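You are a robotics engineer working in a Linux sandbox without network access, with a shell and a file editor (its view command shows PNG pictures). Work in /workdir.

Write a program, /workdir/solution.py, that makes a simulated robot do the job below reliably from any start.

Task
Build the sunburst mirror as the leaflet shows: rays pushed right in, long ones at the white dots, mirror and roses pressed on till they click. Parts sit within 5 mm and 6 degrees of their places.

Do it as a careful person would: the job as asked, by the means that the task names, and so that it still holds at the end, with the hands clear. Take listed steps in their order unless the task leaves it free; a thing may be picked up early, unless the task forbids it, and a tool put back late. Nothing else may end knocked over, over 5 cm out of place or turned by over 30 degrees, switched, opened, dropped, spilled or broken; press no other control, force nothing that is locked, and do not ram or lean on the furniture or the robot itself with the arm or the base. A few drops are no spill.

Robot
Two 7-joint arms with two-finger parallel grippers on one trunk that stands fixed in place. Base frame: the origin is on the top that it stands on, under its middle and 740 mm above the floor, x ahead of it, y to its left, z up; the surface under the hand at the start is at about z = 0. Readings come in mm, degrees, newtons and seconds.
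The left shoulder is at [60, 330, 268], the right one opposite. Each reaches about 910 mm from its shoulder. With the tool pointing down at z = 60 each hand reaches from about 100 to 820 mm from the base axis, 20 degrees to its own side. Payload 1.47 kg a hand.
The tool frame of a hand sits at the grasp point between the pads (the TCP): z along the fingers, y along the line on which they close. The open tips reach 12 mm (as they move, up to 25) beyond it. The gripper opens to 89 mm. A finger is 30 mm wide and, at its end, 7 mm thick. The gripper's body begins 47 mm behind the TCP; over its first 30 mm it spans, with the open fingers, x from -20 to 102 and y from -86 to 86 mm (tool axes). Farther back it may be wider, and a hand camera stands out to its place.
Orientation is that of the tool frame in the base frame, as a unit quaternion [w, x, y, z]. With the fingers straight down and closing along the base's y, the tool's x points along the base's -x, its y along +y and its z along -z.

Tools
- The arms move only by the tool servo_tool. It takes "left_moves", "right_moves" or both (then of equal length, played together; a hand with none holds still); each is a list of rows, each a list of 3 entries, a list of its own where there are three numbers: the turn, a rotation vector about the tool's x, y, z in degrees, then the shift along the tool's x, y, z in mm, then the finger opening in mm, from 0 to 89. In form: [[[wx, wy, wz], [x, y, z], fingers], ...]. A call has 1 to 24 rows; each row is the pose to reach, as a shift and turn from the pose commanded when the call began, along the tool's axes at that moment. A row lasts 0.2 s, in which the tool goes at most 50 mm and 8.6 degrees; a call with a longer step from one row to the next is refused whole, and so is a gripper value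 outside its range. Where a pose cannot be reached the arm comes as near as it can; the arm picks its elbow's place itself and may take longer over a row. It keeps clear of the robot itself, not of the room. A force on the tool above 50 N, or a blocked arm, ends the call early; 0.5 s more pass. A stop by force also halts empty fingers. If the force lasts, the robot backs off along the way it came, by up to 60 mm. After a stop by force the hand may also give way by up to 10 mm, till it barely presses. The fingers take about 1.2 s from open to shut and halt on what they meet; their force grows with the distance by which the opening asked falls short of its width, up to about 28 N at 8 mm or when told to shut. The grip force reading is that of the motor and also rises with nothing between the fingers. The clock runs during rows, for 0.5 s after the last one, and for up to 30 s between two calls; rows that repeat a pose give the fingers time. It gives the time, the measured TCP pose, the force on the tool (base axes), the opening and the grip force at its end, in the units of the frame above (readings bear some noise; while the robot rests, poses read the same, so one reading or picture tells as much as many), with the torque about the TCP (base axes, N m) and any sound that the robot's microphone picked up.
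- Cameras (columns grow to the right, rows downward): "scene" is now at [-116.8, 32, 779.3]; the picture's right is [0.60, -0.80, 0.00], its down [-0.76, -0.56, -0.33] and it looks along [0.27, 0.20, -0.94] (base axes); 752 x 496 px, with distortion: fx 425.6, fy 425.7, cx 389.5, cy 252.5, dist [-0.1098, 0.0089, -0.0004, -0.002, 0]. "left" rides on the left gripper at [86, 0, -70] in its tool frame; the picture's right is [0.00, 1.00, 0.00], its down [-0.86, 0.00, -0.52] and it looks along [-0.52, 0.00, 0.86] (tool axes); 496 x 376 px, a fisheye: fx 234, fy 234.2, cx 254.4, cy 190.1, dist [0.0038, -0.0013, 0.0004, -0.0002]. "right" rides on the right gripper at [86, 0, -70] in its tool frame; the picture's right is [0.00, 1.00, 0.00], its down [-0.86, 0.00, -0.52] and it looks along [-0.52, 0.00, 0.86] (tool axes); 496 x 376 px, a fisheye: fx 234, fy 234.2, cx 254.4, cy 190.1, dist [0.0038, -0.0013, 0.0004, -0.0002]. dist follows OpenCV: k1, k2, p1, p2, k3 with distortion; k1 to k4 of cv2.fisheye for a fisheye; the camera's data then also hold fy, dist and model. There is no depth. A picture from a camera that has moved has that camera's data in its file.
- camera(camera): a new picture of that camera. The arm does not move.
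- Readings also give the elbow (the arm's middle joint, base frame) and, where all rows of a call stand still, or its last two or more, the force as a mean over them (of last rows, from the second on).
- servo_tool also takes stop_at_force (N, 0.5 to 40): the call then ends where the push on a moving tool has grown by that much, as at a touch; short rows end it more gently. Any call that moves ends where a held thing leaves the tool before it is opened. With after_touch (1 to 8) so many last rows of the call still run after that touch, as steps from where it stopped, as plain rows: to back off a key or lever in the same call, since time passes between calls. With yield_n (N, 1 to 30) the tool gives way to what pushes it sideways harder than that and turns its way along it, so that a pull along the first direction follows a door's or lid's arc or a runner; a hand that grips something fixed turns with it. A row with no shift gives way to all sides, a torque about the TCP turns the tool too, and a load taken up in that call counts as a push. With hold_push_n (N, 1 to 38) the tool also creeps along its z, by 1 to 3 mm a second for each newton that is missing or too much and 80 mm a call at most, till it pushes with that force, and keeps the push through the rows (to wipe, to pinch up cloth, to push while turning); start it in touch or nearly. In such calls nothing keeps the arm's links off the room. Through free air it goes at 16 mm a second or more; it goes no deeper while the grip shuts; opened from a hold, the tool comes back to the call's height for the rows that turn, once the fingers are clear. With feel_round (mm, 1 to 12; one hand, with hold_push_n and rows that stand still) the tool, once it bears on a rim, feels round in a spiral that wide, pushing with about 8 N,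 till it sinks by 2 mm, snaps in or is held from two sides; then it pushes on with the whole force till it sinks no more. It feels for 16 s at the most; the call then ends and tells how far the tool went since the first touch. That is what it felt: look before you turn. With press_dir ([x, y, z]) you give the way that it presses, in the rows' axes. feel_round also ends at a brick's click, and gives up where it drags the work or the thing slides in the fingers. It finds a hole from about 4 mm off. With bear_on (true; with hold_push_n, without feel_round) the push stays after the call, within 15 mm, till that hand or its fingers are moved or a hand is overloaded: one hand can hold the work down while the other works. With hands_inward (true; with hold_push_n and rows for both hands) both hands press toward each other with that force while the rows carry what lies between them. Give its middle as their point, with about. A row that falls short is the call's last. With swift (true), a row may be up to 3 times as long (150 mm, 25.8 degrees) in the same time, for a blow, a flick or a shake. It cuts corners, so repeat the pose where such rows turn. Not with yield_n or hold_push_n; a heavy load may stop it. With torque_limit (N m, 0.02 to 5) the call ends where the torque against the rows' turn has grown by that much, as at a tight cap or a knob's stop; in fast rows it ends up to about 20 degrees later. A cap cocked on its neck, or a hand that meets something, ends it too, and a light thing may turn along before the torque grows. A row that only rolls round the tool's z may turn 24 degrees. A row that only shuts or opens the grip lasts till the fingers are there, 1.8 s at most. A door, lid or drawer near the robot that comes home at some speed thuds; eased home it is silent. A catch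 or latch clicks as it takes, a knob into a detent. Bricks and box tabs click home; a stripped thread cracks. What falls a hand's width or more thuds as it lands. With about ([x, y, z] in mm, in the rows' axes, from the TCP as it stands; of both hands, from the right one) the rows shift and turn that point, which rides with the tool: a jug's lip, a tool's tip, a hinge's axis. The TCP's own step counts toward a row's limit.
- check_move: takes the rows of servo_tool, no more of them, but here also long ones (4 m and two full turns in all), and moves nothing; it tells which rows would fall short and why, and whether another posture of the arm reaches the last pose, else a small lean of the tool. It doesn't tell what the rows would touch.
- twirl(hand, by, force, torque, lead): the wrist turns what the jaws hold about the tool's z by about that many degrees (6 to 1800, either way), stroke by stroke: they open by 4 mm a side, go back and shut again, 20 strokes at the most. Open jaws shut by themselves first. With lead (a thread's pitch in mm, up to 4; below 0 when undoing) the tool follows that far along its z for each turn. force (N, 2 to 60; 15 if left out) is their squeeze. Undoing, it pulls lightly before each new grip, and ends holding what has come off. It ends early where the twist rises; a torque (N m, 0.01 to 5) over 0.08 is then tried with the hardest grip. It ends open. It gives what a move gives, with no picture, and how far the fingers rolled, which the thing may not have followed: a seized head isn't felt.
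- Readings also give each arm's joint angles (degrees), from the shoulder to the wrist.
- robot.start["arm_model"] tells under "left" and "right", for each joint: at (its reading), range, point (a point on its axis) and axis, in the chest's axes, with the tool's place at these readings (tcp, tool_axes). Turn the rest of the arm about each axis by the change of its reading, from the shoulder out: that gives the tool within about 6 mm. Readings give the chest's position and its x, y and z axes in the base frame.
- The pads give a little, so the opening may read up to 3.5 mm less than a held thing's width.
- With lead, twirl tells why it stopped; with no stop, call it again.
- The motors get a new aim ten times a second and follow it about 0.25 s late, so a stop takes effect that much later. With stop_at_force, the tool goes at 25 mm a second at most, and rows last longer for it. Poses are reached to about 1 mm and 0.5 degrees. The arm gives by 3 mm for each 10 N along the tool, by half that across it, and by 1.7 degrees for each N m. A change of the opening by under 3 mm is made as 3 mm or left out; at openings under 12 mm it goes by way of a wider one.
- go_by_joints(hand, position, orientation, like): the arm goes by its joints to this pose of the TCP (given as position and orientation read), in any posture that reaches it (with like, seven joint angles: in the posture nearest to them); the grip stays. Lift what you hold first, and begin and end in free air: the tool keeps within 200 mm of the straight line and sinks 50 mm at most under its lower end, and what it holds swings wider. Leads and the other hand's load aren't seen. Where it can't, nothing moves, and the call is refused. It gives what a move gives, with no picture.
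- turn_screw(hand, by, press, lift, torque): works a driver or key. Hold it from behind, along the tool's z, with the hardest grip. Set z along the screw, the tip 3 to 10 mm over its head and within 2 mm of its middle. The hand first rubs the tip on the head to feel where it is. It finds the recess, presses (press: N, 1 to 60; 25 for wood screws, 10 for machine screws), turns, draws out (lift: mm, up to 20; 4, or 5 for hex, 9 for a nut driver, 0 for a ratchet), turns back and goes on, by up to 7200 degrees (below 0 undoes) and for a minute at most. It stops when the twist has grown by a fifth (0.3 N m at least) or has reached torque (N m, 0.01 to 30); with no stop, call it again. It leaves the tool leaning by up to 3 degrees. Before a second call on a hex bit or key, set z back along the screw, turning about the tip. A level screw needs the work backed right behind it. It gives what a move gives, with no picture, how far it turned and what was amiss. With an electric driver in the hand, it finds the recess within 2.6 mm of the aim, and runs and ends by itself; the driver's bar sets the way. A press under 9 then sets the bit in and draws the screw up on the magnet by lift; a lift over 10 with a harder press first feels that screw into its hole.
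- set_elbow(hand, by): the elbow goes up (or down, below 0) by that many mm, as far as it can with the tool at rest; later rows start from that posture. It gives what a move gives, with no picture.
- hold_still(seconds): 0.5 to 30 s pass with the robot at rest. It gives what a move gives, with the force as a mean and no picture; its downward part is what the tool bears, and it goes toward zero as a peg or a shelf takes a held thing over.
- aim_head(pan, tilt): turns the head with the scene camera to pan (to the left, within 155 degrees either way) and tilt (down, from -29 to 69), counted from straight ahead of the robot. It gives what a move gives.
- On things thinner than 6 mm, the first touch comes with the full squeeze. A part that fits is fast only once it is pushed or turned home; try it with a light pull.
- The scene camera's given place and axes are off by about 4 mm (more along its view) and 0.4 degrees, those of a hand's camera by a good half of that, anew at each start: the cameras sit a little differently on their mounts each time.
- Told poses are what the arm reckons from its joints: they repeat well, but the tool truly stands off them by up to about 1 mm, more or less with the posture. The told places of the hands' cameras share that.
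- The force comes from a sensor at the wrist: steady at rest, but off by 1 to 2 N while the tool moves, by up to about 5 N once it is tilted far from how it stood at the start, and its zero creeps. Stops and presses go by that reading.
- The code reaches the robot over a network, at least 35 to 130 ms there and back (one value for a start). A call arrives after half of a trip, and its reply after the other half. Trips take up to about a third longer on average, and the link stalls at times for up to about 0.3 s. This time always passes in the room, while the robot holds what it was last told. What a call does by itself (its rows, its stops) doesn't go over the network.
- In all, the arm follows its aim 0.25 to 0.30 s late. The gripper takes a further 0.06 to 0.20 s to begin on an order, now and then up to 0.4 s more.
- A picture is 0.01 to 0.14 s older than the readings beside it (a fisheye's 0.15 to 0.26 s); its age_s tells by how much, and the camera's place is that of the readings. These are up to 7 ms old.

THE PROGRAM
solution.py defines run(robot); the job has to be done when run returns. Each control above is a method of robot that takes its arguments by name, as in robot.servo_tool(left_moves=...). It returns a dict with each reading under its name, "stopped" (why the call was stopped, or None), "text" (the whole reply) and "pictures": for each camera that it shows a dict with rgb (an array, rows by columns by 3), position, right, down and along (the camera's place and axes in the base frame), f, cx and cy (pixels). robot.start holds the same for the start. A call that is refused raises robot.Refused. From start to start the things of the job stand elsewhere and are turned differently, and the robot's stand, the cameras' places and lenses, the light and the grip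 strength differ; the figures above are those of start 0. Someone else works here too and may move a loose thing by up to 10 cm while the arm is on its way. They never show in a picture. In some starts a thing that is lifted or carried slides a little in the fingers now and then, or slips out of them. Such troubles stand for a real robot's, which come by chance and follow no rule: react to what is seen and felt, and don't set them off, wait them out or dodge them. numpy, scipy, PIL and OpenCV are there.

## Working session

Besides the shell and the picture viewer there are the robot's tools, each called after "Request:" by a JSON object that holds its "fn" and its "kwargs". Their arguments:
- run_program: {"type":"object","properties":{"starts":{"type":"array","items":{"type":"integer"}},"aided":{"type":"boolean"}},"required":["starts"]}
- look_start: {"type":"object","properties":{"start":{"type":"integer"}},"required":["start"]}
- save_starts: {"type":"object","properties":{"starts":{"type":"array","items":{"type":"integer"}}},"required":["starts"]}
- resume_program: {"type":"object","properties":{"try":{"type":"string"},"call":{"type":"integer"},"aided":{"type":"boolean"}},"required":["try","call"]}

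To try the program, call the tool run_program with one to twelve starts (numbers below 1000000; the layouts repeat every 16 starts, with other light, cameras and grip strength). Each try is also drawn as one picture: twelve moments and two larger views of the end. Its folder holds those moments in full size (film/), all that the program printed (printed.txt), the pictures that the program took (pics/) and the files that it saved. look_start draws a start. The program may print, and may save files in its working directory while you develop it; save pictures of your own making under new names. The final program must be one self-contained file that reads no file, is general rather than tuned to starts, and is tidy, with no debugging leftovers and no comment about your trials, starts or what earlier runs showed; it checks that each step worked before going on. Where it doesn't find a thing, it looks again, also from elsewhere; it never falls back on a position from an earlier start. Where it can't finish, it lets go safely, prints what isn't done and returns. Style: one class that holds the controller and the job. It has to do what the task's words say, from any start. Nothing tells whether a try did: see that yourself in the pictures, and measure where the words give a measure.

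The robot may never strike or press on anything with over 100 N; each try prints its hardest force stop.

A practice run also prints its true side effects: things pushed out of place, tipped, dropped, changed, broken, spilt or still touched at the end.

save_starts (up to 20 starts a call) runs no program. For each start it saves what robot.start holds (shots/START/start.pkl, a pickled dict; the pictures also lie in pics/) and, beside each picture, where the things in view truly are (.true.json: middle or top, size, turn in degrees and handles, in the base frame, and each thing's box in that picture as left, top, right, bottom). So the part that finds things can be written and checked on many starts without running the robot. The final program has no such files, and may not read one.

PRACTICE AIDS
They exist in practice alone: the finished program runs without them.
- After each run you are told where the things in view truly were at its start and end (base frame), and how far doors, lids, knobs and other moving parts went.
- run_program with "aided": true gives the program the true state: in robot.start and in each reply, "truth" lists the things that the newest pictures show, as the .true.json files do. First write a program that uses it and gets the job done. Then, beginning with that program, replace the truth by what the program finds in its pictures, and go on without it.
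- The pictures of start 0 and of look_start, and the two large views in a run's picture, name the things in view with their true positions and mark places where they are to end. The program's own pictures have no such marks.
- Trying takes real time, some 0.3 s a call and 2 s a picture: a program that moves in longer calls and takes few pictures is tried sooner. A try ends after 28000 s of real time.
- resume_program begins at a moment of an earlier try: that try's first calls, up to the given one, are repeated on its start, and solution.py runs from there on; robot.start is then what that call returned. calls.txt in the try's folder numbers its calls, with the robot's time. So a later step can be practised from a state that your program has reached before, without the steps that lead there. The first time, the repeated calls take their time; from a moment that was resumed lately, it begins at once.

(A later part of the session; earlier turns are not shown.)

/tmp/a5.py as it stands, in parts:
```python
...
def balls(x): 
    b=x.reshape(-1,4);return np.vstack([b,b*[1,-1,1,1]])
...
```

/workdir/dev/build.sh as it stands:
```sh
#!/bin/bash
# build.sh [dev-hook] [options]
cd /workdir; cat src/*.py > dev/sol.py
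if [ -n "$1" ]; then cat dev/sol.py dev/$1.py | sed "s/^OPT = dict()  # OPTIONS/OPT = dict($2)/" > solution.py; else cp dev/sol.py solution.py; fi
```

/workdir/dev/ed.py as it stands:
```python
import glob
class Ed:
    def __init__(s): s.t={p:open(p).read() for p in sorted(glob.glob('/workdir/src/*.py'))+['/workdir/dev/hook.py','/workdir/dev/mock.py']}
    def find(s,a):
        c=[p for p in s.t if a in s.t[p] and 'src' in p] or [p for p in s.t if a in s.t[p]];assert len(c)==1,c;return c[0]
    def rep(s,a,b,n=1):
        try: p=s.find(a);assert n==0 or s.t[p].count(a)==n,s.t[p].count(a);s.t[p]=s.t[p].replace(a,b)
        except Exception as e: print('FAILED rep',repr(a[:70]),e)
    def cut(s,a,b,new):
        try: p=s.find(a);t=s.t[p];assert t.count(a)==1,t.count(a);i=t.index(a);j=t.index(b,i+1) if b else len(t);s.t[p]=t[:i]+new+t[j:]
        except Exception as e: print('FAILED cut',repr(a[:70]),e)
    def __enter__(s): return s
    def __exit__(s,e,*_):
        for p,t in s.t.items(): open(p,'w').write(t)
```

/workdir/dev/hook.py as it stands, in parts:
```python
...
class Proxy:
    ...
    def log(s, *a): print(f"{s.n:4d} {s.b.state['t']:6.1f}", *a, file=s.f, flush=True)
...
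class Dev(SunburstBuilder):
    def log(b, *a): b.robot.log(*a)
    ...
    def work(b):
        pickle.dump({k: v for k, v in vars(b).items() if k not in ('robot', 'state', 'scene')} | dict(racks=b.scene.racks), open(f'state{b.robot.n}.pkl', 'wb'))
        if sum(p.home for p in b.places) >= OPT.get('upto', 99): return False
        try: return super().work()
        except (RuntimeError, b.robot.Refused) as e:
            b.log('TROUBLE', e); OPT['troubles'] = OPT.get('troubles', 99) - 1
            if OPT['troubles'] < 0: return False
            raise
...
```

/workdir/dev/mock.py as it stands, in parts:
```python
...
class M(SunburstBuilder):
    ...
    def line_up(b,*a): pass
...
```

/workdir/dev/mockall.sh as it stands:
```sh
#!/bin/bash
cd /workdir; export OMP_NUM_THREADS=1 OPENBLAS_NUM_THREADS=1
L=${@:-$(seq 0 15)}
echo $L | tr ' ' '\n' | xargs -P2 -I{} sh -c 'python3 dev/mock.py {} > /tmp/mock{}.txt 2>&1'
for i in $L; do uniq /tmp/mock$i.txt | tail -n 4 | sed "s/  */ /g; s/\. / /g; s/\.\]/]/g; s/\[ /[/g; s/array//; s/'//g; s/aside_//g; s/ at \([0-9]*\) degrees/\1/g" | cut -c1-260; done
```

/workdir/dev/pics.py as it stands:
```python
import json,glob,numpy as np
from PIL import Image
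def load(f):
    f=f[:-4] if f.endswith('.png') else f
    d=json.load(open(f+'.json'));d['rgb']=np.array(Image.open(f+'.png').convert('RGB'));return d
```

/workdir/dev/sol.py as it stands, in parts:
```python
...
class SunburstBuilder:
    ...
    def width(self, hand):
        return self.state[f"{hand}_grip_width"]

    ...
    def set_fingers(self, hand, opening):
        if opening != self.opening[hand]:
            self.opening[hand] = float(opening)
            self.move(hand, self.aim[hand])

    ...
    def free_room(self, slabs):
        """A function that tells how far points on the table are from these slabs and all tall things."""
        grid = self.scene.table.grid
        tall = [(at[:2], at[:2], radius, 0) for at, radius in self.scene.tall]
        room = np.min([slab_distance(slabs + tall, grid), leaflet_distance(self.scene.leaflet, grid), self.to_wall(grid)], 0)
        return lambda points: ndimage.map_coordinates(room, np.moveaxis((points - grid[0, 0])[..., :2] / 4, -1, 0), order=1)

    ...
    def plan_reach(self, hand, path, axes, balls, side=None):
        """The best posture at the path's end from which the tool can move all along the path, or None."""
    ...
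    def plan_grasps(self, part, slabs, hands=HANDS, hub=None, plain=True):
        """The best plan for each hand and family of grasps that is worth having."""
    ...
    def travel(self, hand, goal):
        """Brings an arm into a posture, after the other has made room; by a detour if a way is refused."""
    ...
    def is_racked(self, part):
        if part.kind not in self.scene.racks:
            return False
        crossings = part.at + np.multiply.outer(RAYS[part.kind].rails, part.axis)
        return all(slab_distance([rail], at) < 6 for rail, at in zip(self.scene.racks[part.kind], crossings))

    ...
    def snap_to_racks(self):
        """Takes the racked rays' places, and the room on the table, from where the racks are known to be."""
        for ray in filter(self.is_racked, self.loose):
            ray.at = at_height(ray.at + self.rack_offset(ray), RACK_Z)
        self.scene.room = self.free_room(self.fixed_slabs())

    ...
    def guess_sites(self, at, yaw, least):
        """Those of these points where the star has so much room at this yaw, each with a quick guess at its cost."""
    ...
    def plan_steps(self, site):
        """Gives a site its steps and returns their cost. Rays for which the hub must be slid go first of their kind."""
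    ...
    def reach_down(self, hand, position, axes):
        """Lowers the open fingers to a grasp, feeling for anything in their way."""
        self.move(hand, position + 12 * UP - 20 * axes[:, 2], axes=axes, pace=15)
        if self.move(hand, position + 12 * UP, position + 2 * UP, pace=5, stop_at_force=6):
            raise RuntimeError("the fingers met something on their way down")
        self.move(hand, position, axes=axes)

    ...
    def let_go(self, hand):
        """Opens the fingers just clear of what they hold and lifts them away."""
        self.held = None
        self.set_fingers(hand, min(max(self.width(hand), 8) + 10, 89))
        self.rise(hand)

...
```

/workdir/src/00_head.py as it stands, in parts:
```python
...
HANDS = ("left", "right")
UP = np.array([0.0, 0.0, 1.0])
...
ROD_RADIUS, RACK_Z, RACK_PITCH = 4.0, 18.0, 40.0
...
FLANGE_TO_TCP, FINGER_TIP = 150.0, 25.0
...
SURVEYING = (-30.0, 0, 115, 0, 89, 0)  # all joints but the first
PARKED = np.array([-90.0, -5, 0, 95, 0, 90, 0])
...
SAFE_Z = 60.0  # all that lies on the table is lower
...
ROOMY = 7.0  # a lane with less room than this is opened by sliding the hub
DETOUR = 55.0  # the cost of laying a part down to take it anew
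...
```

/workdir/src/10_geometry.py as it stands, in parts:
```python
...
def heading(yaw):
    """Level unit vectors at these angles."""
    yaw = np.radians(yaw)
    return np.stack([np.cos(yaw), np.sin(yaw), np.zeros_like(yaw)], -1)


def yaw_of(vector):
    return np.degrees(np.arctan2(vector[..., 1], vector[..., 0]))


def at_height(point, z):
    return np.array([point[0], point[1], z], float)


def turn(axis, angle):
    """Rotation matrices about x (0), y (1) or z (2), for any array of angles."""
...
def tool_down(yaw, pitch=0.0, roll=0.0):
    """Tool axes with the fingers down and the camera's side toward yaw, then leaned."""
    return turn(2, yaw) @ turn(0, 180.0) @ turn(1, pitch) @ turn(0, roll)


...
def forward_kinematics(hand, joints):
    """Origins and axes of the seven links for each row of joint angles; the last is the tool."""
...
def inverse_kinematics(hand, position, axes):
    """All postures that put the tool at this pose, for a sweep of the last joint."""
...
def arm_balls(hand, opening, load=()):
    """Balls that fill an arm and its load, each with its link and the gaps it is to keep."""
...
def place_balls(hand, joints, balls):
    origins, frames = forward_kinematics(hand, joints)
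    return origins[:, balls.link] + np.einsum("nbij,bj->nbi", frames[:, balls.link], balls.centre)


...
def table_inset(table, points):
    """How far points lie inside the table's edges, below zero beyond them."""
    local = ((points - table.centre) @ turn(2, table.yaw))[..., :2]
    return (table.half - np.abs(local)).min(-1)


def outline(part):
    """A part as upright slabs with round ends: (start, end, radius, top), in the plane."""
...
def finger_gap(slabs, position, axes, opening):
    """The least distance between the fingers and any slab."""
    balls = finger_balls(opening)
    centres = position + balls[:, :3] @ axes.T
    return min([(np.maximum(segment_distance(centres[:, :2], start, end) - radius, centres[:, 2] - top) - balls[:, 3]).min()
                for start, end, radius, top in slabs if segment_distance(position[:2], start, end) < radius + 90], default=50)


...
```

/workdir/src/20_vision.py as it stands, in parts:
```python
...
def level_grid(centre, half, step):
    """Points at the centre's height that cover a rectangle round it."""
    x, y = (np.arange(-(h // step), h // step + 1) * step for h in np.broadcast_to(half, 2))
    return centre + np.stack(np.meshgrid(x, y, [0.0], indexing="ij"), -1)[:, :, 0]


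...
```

```bash
cd /workdir; cat > /tmp/e4.py <<'EOF'
import sys;sys.path.insert(0,'/workdir/dev')
from ed import Ed
with Ed() as e:
    e.rep("from types import SimpleNamespace as Record","from copy import copy, deepcopy\nfrom itertools import product\nfrom types import SimpleNamespace as Record")
    e.rep("ROD_RADIUS, RACK_Z, RACK_PITCH = 4.0, 18.0, 40.0","ROD_RADIUS, RACK_Z, RACK_PITCH, RAIL_WIDTH = 4.0, 18.0, 40.0, 12.0")
    e.rep("DETOUR = 55.0","RACK_SHIFT, RACK_TURN = 37.0, 23.0  # a rack may be moved this far to make room\nDETOUR = 55.0")
    e.rep("def hub_shift(first, second):",'''def rack_move(kind, rails, way, turned):
    """A small move of a rack, toward this angle from its rails, with a function that takes points along."""
    middle = np.mean([rail[:2] for rail in rails[:2]], (0, 1))
    goal = middle + RACK_SHIFT * heading(yaw_of(rails[0][1] - rails[0][0]) + way)[:2]
    return Record(kind=kind, turned=turned,
                  carry=lambda point: np.r_[goal + turn(2, turned)[:2, :2] @ (point[:2] - middle), point[2:]])


def hub_shift(first, second):''')
    e.rep('''    def plan_reach(self, hand, path, axes, balls, side=None):
        """The best posture at the path's end from which the tool can move all along the path, or None."""
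        joints = inverse_kinematics(hand, path[0], axes)
''','''    def plan_reach(self, hand, path, axes, balls, side=None, turned=0.0):
        """The best posture at a path's end from which the tool can go to its start, turning so far; or None."""
        joints = inverse_kinematics(hand, path[0], turn(2, turned) @ axes)
''')
    e.rep('''        """The place and turn for the hub, with the steps in which the rays go in there."""
        grid = self.scene.table.grid[::2, ::2]
        rough = [site for yaw in range(0, 60, 4) for site in self.guess_sites(grid, yaw, -4)]
        tried = []
        for guess in sorted(rough, key=lambda site: site.guess):
            if any(hub_shift(guess, other) < 20 + 4 * len(tried) for other in tried):
                continue
            fine = [site for yaw in guess.yaw + np.arange(-2, 2.1, 1.0)
                    for site in self.guess_sites(level_grid(guess.at, 6, 2.0), yaw, 3)]
            tried.append(min(fine, key=lambda site: site.guess, default=guess))
            tried[-1].cost = self.plan_steps(tried[-1]) if fine else np.inf
            if sum(site.cost < np.inf for site in tried) == 6 or len(tried) == 40:
                break
''','''        """The place and turn for the hub, with the steps in which the rays go in there; or None."""
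        tried = []
        for site in self.likely_sites():
            site.cost = self.plan_steps(site) if site.spare > 3 else np.inf
            tried.append(site)
            if sum(site.cost < np.inf for site in tried) == 6 or len(tried) == 40:
                break
''')
    e.rep('''    def choose_site(self):
''','''    def likely_sites(self):
        """Sites well apart from each other, the most promising first."""
        grid, given = self.scene.table.grid[::2, ::2], []
        rough = [site for yaw in range(0, 60, 4) for site in self.guess_sites(grid, yaw, -4)]
        for guess in sorted(rough, key=lambda site: site.guess):
            if all(hub_shift(guess, other) >= 20 + 4 * len(given) for other in given):
                fine = [site for yaw in guess.yaw + np.arange(-2, 2.1, 1.0)
                        for site in self.guess_sites(level_grid(guess.at, 6, 2.0), yaw, 3)]
                given.append(min(fine, key=lambda site: site.guess, default=guess))
                yield given[-1]

    def choose_site(self):
''')
    e.rep('''                return site
        raise RuntimeError("there is no room to build")
''','''                return site
        return None
''')
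    e.rep('''    # ------------------------------------------------------------ taking and putting down
''','''    def settle_site(self):
        """Chooses the site. If the best one is cramped, a rack is moved first where that helps."""
        self.measure_racks()
        site = self.choose_site()
        cramped = not site or site.spare < 2 * ROOMY or any(step.hub is not site for step in site.steps)
        move = cramped and self.rack_tries and self.plan_rack_move(site.cost - DETOUR if site else np.inf)
        if move:
            self.move_rack(move)
        elif site:
            self.site = site
        else:
            raise RuntimeError("there is no room to build")

    def note_rack_move(self, move):
        for ray in [ray for ray in self.loose if ray.kind == move.kind and self.is_racked(ray)]:
            ray.at, ray.axis = move.carry(ray.at), turn(2, move.turned) @ ray.axis
        self.scene.racks[move.kind] = [(move.carry(start), move.carry(end), *size)
                                       for start, end, *size in self.scene.racks[move.kind]]
        self.snap_to_racks()

    def after(self, move):
        """A copy of the builder for planning, with a rack moved; None if that rack would come near anything."""
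        future = copy(self)
        future.scene, future.loose = copy(self.scene), deepcopy(self.loose)
        future.scene.racks = dict(self.scene.racks)
        future.note_rack_move(move)
        rays = [ray for ray in future.loose if ray.kind == move.kind and future.is_racked(ray)]
        rack = sum(map(outline, rays), future.scene.racks[move.kind])
        points = np.array([np.linspace(at_height(start, 0), at_height(end, 0), 12) for start, end, *_ in rack])
        others = [slab for slab in future.slabs() if not any(np.array_equal(slab[0], own[0]) for own in rack)]
        clear = future.free_room(others)(points).min() > 30 and table_inset(self.scene.table, points).min() > 15
        return future if clear else None

    def plan_rack_move(self, most):
        """The move of a rack that gives the best site, with a plan for it; None unless that site costs less than most."""
        options = []
        for (kind, rails), way, turned in product(self.scene.racks.items(), range(0, 360, 45), (-1, 0, 1)):
            move = rack_move(kind, rails, way, turned * RACK_TURN)
            future = self.after(move)
            site = future and next(future.likely_sites(), None)
            if site:
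                options.append((site.guess, move, future))
        for _, move, future in sorted(options, key=lambda option: option[0])[:6]:
            move.plan = self.plan_rail_grip(move)
            if move.plan and all(future.plan_grasps(part, future.slabs(without=part), plain=False)
                                 for part in future.loose if part.kind == move.kind):
                site = future.choose_site()
                if site and site.cost < most:
                    return move
        return None

    def plan_rail_grip(self, move):
        """The best plan for making a rack's move with the end of one of its rails in the fingers, or None."""
        plans, slabs = [], [slab for part in (self.hub, *self.loose) for slab in outline(part)]
        for hand, rail, end, spin in product(HANDS, self.scene.racks[move.kind][:2], (0, 1), (0, 180)):
            outward = yaw_of(rail[end] - rail[1 - end])
            grip = at_height(rail[end], FINGER_TIP + RACK_Z / 2) + 10 * heading(outward)
            axes = tool_down(outward + spin)
            if finger_gap(slabs, grip, axes, RAIL_WIDTH + 18) > 2.5:
                plans.append(self.plan_reach(hand, [move.carry(grip), grip, grip + 76 * UP], axes,
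                                             arm_balls(hand, RAIL_WIDTH + 18), turned=move.turned))
        return min(filter(None, plans), key=lambda plan: plan.cost, default=None)

    # ------------------------------------------------------------ taking and putting down
''')
    e.rep('''    def carry_hub(self, goal):
''','''    def move_rack(self, move):
        """Grips a rack by the end of a rail and drags it slowly, with its rays in it."""
        plan, hand = move.plan, move.plan.hand
        self.rack_tries -= 1
        self.set_fingers(hand, RAIL_WIDTH + 18)
        self.travel(hand, plan.joints)
        self.reach_down(hand, plan.path[1], plan.axes)
        self.set_fingers(hand, 0)
        if abs(self.width(hand) - RAIL_WIDTH) > 4:
            raise RuntimeError("the fingers missed a rack")
        self.rack_tries = 0
        self.move(hand, *np.linspace(plan.path[1], plan.path[0], 23)[1:], axes=turn(2, move.turned) @ plan.axes)
        self.note_rack_move(move)
        self.let_go(hand)

    def carry_hub(self, goal):
''')
    e.rep('''            self.measure_racks()
            self.site = self.choose_site()
''','''            self.settle_site()
''')
    e.rep("        self.slack = 30.0\n","        self.rack_tries = 3\n        self.slack = 30.0\n")
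    e.rep("s = super().choose_site(); b.log('site',","s = super().choose_site(); s and b.log('site',")
    e.rep("    def set_hub(b, g):","""    def move_rack(b, m): b.log('MOVERACK', m.kind, m.turned, m.plan.hand, m.plan.path[:2], round(m.plan.cost)); super().move_rack(m)
    def measure_racks(b):
        c = lambda: {k: (np.mean([x[:2] for x in r[:2]], (0, 1)), round(float(yaw_of(r[0][1] - r[0][0])) - 90, 1)) for k, r in b.scene.racks.items()}
        a = c(); super().measure_racks(); b.log('racks', a, '->', c(), [(t['centre'], t['yaw']) for t in b.robot.truth or [] if t['name'].endswith('rack')])
    def set_hub(b, g):""")
    e.rep("    def line_up(b,*a): pass\n","    def line_up(b,*a): pass\n    def move_rack(b,m): b.kind='hub';b.cnt[f'RACK{m.kind}{m.turned}{m.plan.hand}{m.plan.cost:.0f}']+=1;super().move_rack(m)\n")
    e.rep("b.ts=time.time()-t;return r","b.ts+=time.time()-t;return r")
EOF
dev/py /tmp/e4.py; dev/build.sh; time dev/mockall.sh 4 6 8 13 12 15; python3 -c "
import cv2,numpy as np
I=[cv2.imread(f'/tmp/w{s}.png') for s in (4,6,8,13,12,15)]
cv2.imwrite('/tmp/a.png',np.vstack([np.hstack(I[i:i+2]) for i in (0,2,4)]))"
```

```text
 File "/workdir/dev/mock.py", line 32, in explore
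 t,l,ta,p=copy.deepcopy(W[b.s]);b.hub=p[0];b.loose=p[1:];ta={4:[(np.([-185,876,0]),37.)],15:[(np.array([491,-878,0]),37.)]}.get(b.s,ta);b.scene=Record(table=t,leaflet=l,tall=ta,racks=find_racks(t,b.loose))
 ^^^^^^^^^^^^^
AttributeError: function object has no attribute deepcopy
 File "/workdir/dev/mock.py", line 32, in explore
 t,l,ta,p=copy.deepcopy(W[b.s]);b.hub=p[0];b.loose=p[1:];ta={4:[(np.([-185,876,0]),37.)],15:[(np.array([491,-878,0]),37.)]}.get(b.s,ta);b.scene=Record(table=t,leaflet=l,tall=ta,racks=find_racks(t,b.loose))
 ^^^^^^^^^^^^^
AttributeError: function object has no attribute deepcopy
 File "/workdir/dev/mock.py", line 32, in explore
 t,l,ta,p=copy.deepcopy(W[b.s]);b.hub=p[0];b.loose=p[1:];ta={4:[(np.([-185,876,0]),37.)],15:[(np.array([491,-878,0]),37.)]}.get(b.s,ta);b.scene=Record(table=t,leaflet=l,tall=ta,racks=find_racks(t,b.loose))
 ^^^^^^^^^^^^^
AttributeError: function object has no attribute deepcopy
 File "/workdir/dev/mock.py", line 32, in explore
 t,l,ta,p=copy.deepcopy(W[b.s]);b.hub=p[0];b.loose=p[1:];ta={4:[(np.([-185,876,0]),37.)],15:[(np.array([491,-878,0]),37.)]}.get(b.s,ta);b.scene=Record(table=t,leaflet=l,tall=ta,racks=find_racks(t,b.loose))
 ^^^^^^^^^^^^^
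AttributeError: function object has no attribute deepcopy
 File "/workdir/dev/mock.py", line 32, in explore
 t,l,ta,p=copy.deepcopy(W[b.s]);b.hub=p[0];b.loose=p[1:];ta={4:[(np.([-185,876,0]),37.)],15:[(np.array([491,-878,0]),37.)]}.get(b.s,ta);b.scene=Record(table=t,leaflet=l,tall=ta,racks=find_racks(t,b.loose))
 ^^^^^^^^^^^^^
AttributeError: function object has no attribute deepcopy
 File "/workdir/dev/mock.py", line 32, in explore
 t,l,ta,p=copy.deepcopy(W[b.s]);b.hub=p[0];b.loose=p[1:];ta={4:[(np.([-185,876,0]),37.)],15:[(np.array([491,-878,0]),37.)]}.get(b.s,ta);b.scene=Record(table=t,leaflet=l,tall=ta,racks=find_racks(t,b.loose))
 ^^^^^^^^^^^^^
AttributeError: function object has no attribute deepcopy
real	0m2.437s
user	0m3.560s
sys	0m0.824s
```

View /tmp/a.png

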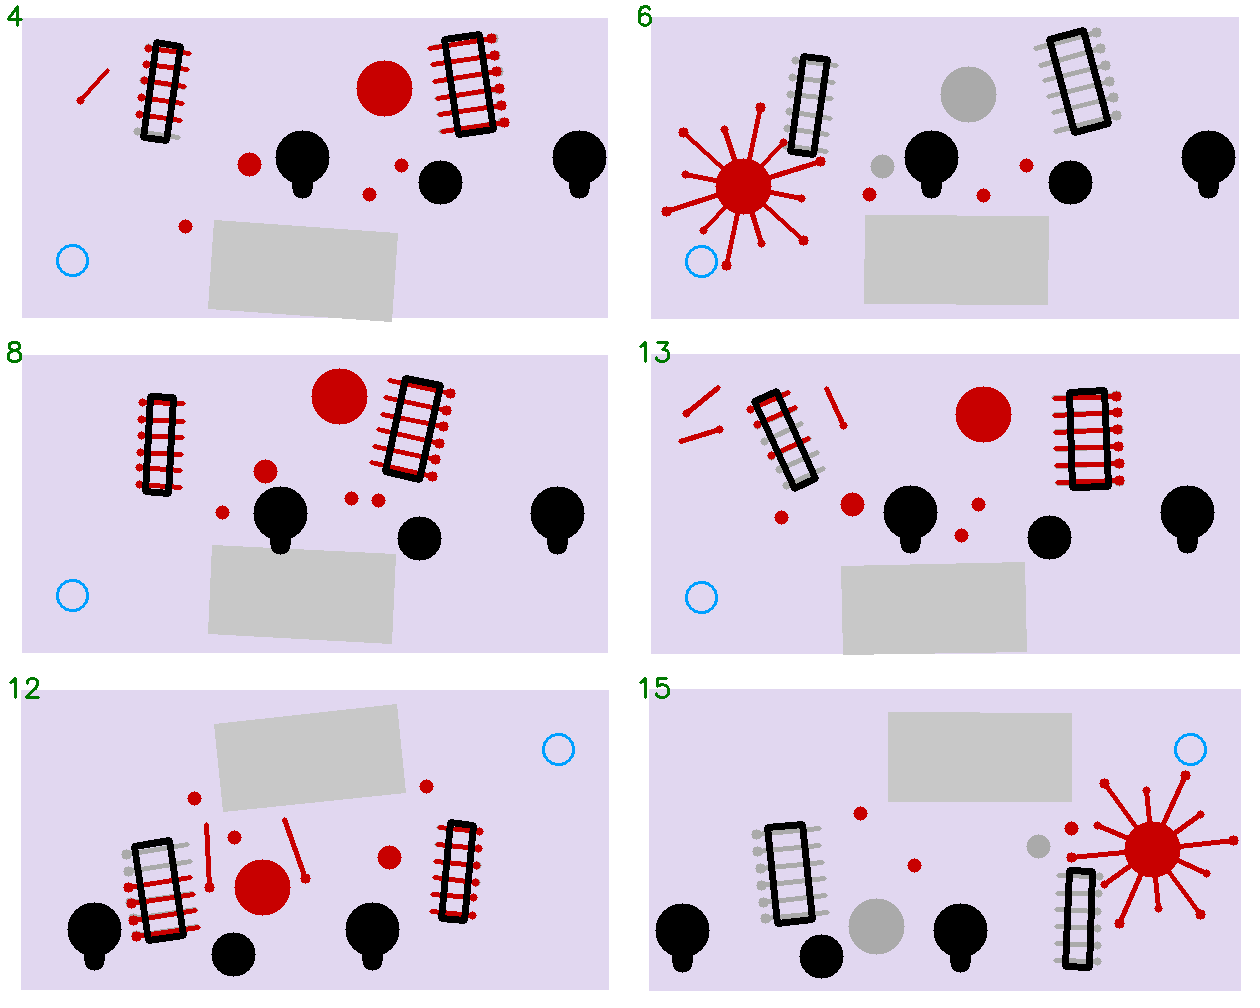

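```bash
cd /workdir; sed -i 's/copy.deepcopy/deepcopy/' dev/mock.py; time dev/mockall.sh 4 6 8 13 12 15
```

```text
The sunburst mirror is built.
4 (([22., 772]), np.float64(50.0), 206, 24) {RACKshort23.0left4: 1, short: 2, rose: 1, hub: 1} l8 l5 l17 l19 l10 l15 l8 l12 l10 l3 l8 l6 l5 l33 l8 l39 l10 calls 394 worst [-1 8 23 86 50 8] top 219 t 40 151
The sunburst mirror is built.
6 (([54., 780]), np.float64(27.0), 178, 19) {RACKshort23.0left6: 1, short: 2, hub: 1, mirror: 1} l39 l6 l11 l27 l7 l15 l9 l8 l8 l4 l8 l9 l7 l7 l8 l35 l34 calls 387 worst [5 8 14 42 63 4] top 254 t 38 155
The sunburst mirror is built.
8 (([48., 718]), np.float64(48.0), 475, 19) {RACKshort23.0left5: 1, short: 1, hub: 4, mirror: 1} l5 l29 l5 l21 l20 l30 l6 l12 l12 l20 l7 l21 l31 l9 l9 l39 l33 calls 413 worst [10 6 40 52 -13 -14] top 167 t 32 165
The sunburst mirror is built.
13 (([54., 734]), np.float64(53.0), 278, 23) {RACKshort23.0left3: 1, short: 1, rose: 1, hub: 1} l8 l5 l20 l28 l16 l20 l10 l12 l16 l4 l17 l10 l10 l34 l7 l38 l33 calls 381 worst [2 8 32 51 52 8] top 172 t 51 193
The sunburst mirror is built.
12 (([388., 292]), np.float64(8.0), 299, 29) {RACKlong-23.0right7: 1, long: 2, hub: 1, short: 3, mirror: 1} l8 l26 l8 l12 l18 r6 r22 l9 l9 r35 r9 r14 l12 l7 l9 l13 r6 calls 480 worst [14 4 3 12 52 6] top 360 t 38 181
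The sunburst mirror is built.
15 (([224., -772]), np.float64(29.0), 138, 28) {RACKshort23.0right18: 1, short: 2, hub: 1} r33 r5 r9 r7 r7 r8 r16 r4 r7 r5 r7 r13 r10 r9 r4 r7 r40 calls 388 worst [9 0 27 59 90 11] top 222 t 25 157
real	8m26.701s
user	16m15.501s
sys	0m15.342s
```

```bash
cd /workdir; cat > /tmp/p5.py <<'EOF'
import sys;sys.path.insert(0,'/workdir/dev')
from st import *
B=arm_balls('left',89)
for q in (np.array([0,*SURVEYING]),PARKED):
    c=place_balls('left',q,B)[0];print([round(c[B.link==l,2].max()) for l in range(7)],forward_kinematics('left',q)[0][0,-1])
EOF
dev/py /tmp/p5.py
```

```text
[268, 441, 548, 640, 655, 668, 552] [395 330 417]
[268, 467, 564, 641, 642, 647, 530] [60 775 395]
```

```bash
cd /workdir; cat > /tmp/e5.py <<'EOF'
import sys;sys.path.insert(0,'/workdir/dev')
from ed import Ed
with Ed() as e:
    e.rep("""            limits = [(centres[..., 2] - balls.radius)[:, balls.link == 6].min(1) - SAFE_Z + 15]
""","""            limits = [(centres[..., 2] - balls.radius)[:, balls.link == 6].min(1) - SAFE_Z + 15,
                      ceiling + 540 - centres[..., 2].max(1)]
""")
EOF
dev/py /tmp/e5.py; dev/build.sh; dev/mockall.sh 3 10;  dev/build.sh hook "troubles=8,cap=4500"; cp -r src src_026
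```

```text
The sunburst mirror is built.
3 (([368., -558]), np.float64(32.0), 215, 30) {hub: 1} r7 r13 r19 r15 r10 r12 r14 r28 r33 r49 r7 r50 r55 r32 r5 r8 r9 calls 347 worst [24 10 5 6 52 -4] top 165 t 13 34
The sunburst mirror is built.
10 (([390., -528]), np.float64(43.0), 286, 28) {short: 1, mirror: 1, hub: 1, long: 1} r37 r13 r22 r27 r9 r23 r23 r16 r16 r10 r5 r9 r13 r4 r4 r9 r33 calls 373 worst [7 10 20 16 50 3] top 169 t 13 40
```

```bash
cd /workdir; sed -i "s/        if sum(p.home for p in b.places) >= OPT.get('upto', 99): return False/        if b.site and sum(p.home for p in b.places) >= OPT.get('upto', 99): return False/" dev/hook.py; dev/build.sh hook "troubles=3,cap=4500,upto=0"
```

```text
(no output)
```

Request:
{"fn": "run_program", "kwargs": {"starts": [8,12,15], "aided": true}}

```text
start 8: the program ran to its end; ended at 195 s after 81 calls; force stops 0; side effects: none; picture: runs/026_start8/film.png
truly, at the start (base frame, mm): sunburst hub middle [340.0, 194.0, 16.0], turned 175.0 degrees; long rosebud ray middle [361.0, -4.0, 18.0], turned -102.0 degrees; long rosebud ray middle [322.0, 4.0, 18.0], turned -102.0 degrees; long rosebud ray middle [283.0, 13.0, 18.0], turned -102.0 degrees; long rosebud ray middle [244.0, 21.0, 18.0], turned -102.0 degrees; long rosebud ray middle [205.0, 30.0, 18.0], turned -102.0 degrees; long rosebud ray middle [166.0, 38.0, 18.0], turned -102.0 degrees; short pearl ray middle [322.0, 614.0, 18.0], turned 87.0 degrees; short pearl ray middle [283.0, 616.0, 18.0], turned 87.0 degrees; short pearl ray middle [243.0, 618.0, 18.0], turned 87.0 degrees; short pearl ray middle [203.0, 620.0, 18.0], turned 87.0 degrees; short pearl ray middle [163.0, 622.0, 18.0], turned 87.0 degrees; short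 pearl ray middle [123.0, 624.0, 18.0], turned 87.0 degrees; round gilt mirror middle [161.0, 370.0, 6.0], turned 67.0 degrees; pink paper rose middle [94.0, 169.0, 15.0], turned -28.0 degrees; pink paper rose middle [92.0, 99.0, 15.0], turned 106.0 degrees
truly, at the end (base frame, mm): sunburst hub middle [340.0, 194.0, 16.0], turned 175.0 degrees; long rosebud ray middle [361.0, -4.0, 18.0], turned -102.0 degrees; long rosebud ray middle [322.0, 4.0, 18.0], turned -102.0 degrees; long rosebud ray middle [283.0, 13.0, 18.0], turned -102.0 degrees; long rosebud ray middle [244.0, 21.0, 18.0], turned -102.0 degrees; long rosebud ray middle [205.0, 30.0, 18.0], turned -102.0 degrees; long rosebud ray middle [166.0, 38.0, 18.0], turned -102.0 degrees; short pearl ray middle [342.0, 628.0, 18.0], turned 110.0 degrees; short pearl ray middle [304.0, 614.0, 18.0], turned 110.0 degrees; short pearl ray middle [267.0, 600.0, 18.0], turned 110.0 degrees; short pearl ray middle [229.0, 586.0, 18.0], turned 110.0 degrees; short pearl ray middle [192.0, 572.0, 18.0], turned 110.0 degrees; short pearl ray middle [154.0, 558.0, 18.0], turned 110.0 degrees; round gilt mirror middle [161.0, 370.0, 6.0], turned 67.0 degrees; pink paper rose middle [94.0, 169.0, 15.0], turned -28.0 degrees; pink paper rose middle [92.0, 99.0, 15.0], turned 106.0 degrees
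Not fitted: long at 0 degrees, long at 60 degrees, long at 120 degrees, long at 180 degrees, long at 240 degrees, long at 300 degrees, short at 30 degrees, short at 90 degrees, short at 150 degrees, short at 210 degrees, short at 270 degrees, short at 330 degrees, mirror at 0 degrees, rose at 0 degrees, rose at 120 degrees, rose at 240 degrees.
calls 81 real 395 cpu 132

start 12: the program ran to its end; ended at 197 s after 85 calls; force stops 0; side effects: none; picture: runs/026_start12/film.png
truly, at the start (base frame, mm): sunburst hub middle [159.0, -71.0, 16.0], turned -108.0 degrees; long rosebud ray middle [53.0, 160.0, 18.0], turned 99.0 degrees; long rosebud ray middle [93.0, 165.0, 18.0], turned 99.0 degrees; long rosebud ray middle [132.0, 171.0, 18.0], turned 99.0 degrees; long rosebud ray middle [172.0, 177.0, 18.0], turned 99.0 degrees; long rosebud ray middle [211.0, 183.0, 18.0], turned 99.0 degrees; long rosebud ray middle [251.0, 189.0, 18.0], turned 99.0 degrees; short pearl ray middle [96.0, -530.0, 18.0], turned -94.0 degrees; short pearl ray middle [136.0, -532.0, 18.0], turned -94.0 degrees; short pearl ray middle [176.0, -535.0, 18.0], turned -94.0 degrees; short pearl ray middle [216.0, -538.0, 18.0], turned -94.0 degrees; short pearl ray middle [256.0, -540.0, 18.0], turned -94.0 degrees; short pearl ray middle [296.0, -543.0, 18.0], turned -94.0 degrees; round gilt mirror middle [230.0, -375.0, 6.0], turned 101.0 degrees; pink paper rose middle [280.0, -6.0, 15.0], turned -23.0 degrees; pink paper rose middle [363.0, 87.0, 15.0], turned -148.0 degrees
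truly, at the end (base frame, mm): sunburst hub middle [159.0, -71.0, 16.0], turned -108.0 degrees; long rosebud ray middle [34.0, 172.0, 18.0], turned 76.0 degrees; long rosebud ray middle [72.0, 162.0, 18.0], turned 76.0 degrees; long rosebud ray middle [111.0, 152.0, 18.0], turned 76.0 degrees; long rosebud ray middle [150.0, 142.0, 18.0], turned 76.0 degrees; long rosebud ray middle [189.0, 132.0, 18.0], turned 76.0 degrees; long rosebud ray middle [227.0, 122.0, 18.0], turned 76.0 degrees; short pearl ray middle [96.0, -530.0, 18.0], turned -94.0 degrees; short pearl ray middle [136.0, -532.0, 18.0], turned -94.0 degrees; short pearl ray middle [176.0, -535.0, 18.0], turned -94.0 degrees; short pearl ray middle [216.0, -538.0, 18.0], turned -94.0 degrees; short pearl ray middle [256.0, -540.0, 18.0], turned -94.0 degrees; short pearl ray middle [296.0, -543.0, 18.0], turned -94.0 degrees; round gilt mirror middle [230.0, -375.0, 6.0], turned 101.0 degrees; pink paper rose middle [280.0, -6.0, 15.0], turned -23.0 degrees; pink paper rose middle [363.0, 87.0, 15.0], turned -148.0 degrees
Not fitted: long at 0 degrees, long at 60 degrees, long at 120 degrees, long at 180 degrees, long at 240 degrees, long at 300 degrees, short at 30 degrees, short at 90 degrees, short at 150 degrees, short at 210 degrees, short at 270 degrees, short at 330 degrees, mirror at 0 degrees, rose at 0 degrees, rose at 120 degrees, rose at 240 degrees.
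calls 85 real 421 cpu 150

start 15: the program ran to its end; ended at 226 s after 99 calls; force stops 0; side effects: none; picture: runs/026_start15/film.png
truly, at the start (base frame, mm): sunburst hub middle [76.0, -140.0, 16.0], turned 93.0 degrees; long rosebud ray middle [89.0, 69.0, 18.0], turned 96.0 degrees; long rosebud ray middle [129.0, 73.0, 18.0], turned 96.0 degrees; long rosebud ray middle [169.0, 78.0, 18.0], turned 96.0 degrees; long rosebud ray middle [208.0, 82.0, 18.0], turned 96.0 degrees; long rosebud ray middle [248.0, 86.0, 18.0], turned 96.0 degrees; long rosebud ray middle [288.0, 91.0, 18.0], turned 96.0 degrees; short pearl ray middle [-15.0, -605.0, 18.0], turned -91.0 degrees; short pearl ray middle [25.0, -606.0, 18.0], turned -91.0 degrees; short pearl ray middle [65.0, -606.0, 18.0], turned -91.0 degrees; short pearl ray middle [105.0, -607.0, 18.0], turned -91.0 degrees; short pearl ray middle [145.0, -608.0, 18.0], turned -91.0 degrees; short pearl ray middle [185.0, -609.0, 18.0], turned -91.0 degrees; round gilt mirror middle [256.0, -513.0, 6.0], turned 67.0 degrees; pink paper rose middle [212.0, -225.0, 15.0], turned 46.0 degrees; pink paper rose middle [337.0, -96.0, 15.0], turned -71.0 degrees
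truly, at the end (base frame, mm): sunburst hub middle [76.0, -140.0, 16.0], turned 93.0 degrees; long rosebud ray middle [89.0, 69.0, 18.0], turned 96.0 degrees; long rosebud ray middle [129.0, 73.0, 18.0], turned 96.0 degrees; long rosebud ray middle [169.0, 78.0, 18.0], turned 96.0 degrees; long rosebud ray middle [208.0, 82.0, 18.0], turned 96.0 degrees; long rosebud ray middle [248.0, 86.0, 18.0], turned 96.0 degrees; long rosebud ray middle [288.0, 91.0, 18.0], turned 96.0 degrees; short pearl ray middle [-33.0, -621.0, 18.0], turned -68.0 degrees; short pearl ray middle [4.0, -606.0, 18.0], turned -68.0 degrees; short pearl ray middle [42.0, -591.0, 18.0], turned -68.0 degrees; short pearl ray middle [79.0, -576.0, 18.0], turned -68.0 degrees; short pearl ray middle [116.0, -561.0, 18.0], turned -68.0 degrees; short pearl ray middle [153.0, -546.0, 18.0], turned -68.0 degrees; round gilt mirror middle [256.0, -513.0, 6.0], turned 67.0 degrees; pink paper rose middle [212.0, -225.0, 15.0], turned 46.0 degrees; pink paper rose middle [337.0, -96.0, 15.0], turned -71.0 degrees
Not fitted: long at 0 degrees, long at 60 degrees, long at 120 degrees, long at 180 degrees, long at 240 degrees, long at 300 degrees, short at 30 degrees, short at 90 degrees, short at 150 degrees, short at 210 degrees, short at 270 degrees, short at 330 degrees, mirror at 0 degrees, rose at 0 degrees, rose at 120 degrees, rose at 240 degrees.
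calls 99 real 428 cpu 137
```

```bash
cd /workdir; grep -h "racks\|MOVERACK\|site" runs/026_*/log.txt | sed 's/array//g; s/np.float64//g' | cut -c1-330; dev/build.sh hook "troubles=8,cap=5000"
```

```text
  65  114.0 racks {'long': (([151.1, 175.9]), -261.5), 'short': (([ 194.9, -536.2]), -94.7)} -> {'long': (([151.7, 173.9]), -261.3), 'short': (([ 196.1, -536.2]), -93.8)} []
  65  114.0 site [406. 300.   0.] 10.0 472 19 [(0, ([-24.,   0.]), (0.0), 20), (210, ([9., 6.]), (2.0), 10)]
  65  114.0 site [394. 282.   0.] 16.0 267 31 []
  65  114.0 MOVERACK long -23.0 right [([239.6,  72.8,  34. ]), ([280.6, 151.2,  34. ])] 5
  83  175.5 racks {'long': (([129.8, 144.1]), 75.7), 'short': (([ 196.1, -536.2]), -93.8)} -> {'long': (([130.3, 146.5]), 75.8), 'short': (([ 194.6, -537. ]), -93.7)} []
  83  175.5 site [394. 280.   0.] 17.0 265 32 []
  78  141.5 racks {'long': (([196.6,  75.4]), -263.7), 'short': (([  88., -613.]), -92.2)} -> {'long': (([190.,  78.]), -263.6), 'short': (([  87.7, -607.8]), -91.0)} []
  78  141.5 site [ 242. -792.    0.] 30.0 301 15 [(90, ([ 9., -6.]), (6.0), 10)]
  78  141.5 site [ 226. -776.    0.] 30.0 114 31 []
  78  141.5 MOVERACK short 23.0 right [([ -63.5, -601.7,   34. ]), ([ -35.8, -577.7,   34. ])] 16
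  97  210.8 racks {'long': (([190.,  78.]), -263.6), 'short': (([  62. , -581.2]), -68.0)} -> {'long': (([190.1,  78. ]), -263.6), 'short': (([  62.5, -583.4]), -67.1)} []
  97  210.8 site [ 226. -776.    0.] 30.0 109 31 []
  61  106.9 racks {'long': (([263.5,  13.3]), -102.3), 'short': (([223.4, 618.1]), 86.6)} -> {'long': (([264. ,  19.3]), -102.3), 'short': (([222.5, 620.2]), 87.2)} []
  61  106.9 site [ 44. 718.   0.] 48.0 486 18 [(120, ([0., 0.]), (4.0), 34), (270, ([-15.,  12.]), (4.0), 18)]
  61  106.9 MOVERACK short 23.0 left [([373.4, 609.4,  34. ]), ([345. , 586.3,  34. ])] 4
  79  174.8 racks {'long': (([264. ,  19.3]), -102.3), 'short': (([247.3, 592.8]), -249.8)} -> {'long': (([263.5,  19.2]), -102.4), 'short': (([247.2, 593.7]), -249.6)} []
  79  174.8 site [ 46. 718.   0.] 49.0 431 18 [(270, ([-12.,  15.]), (2.0), 17)]
```

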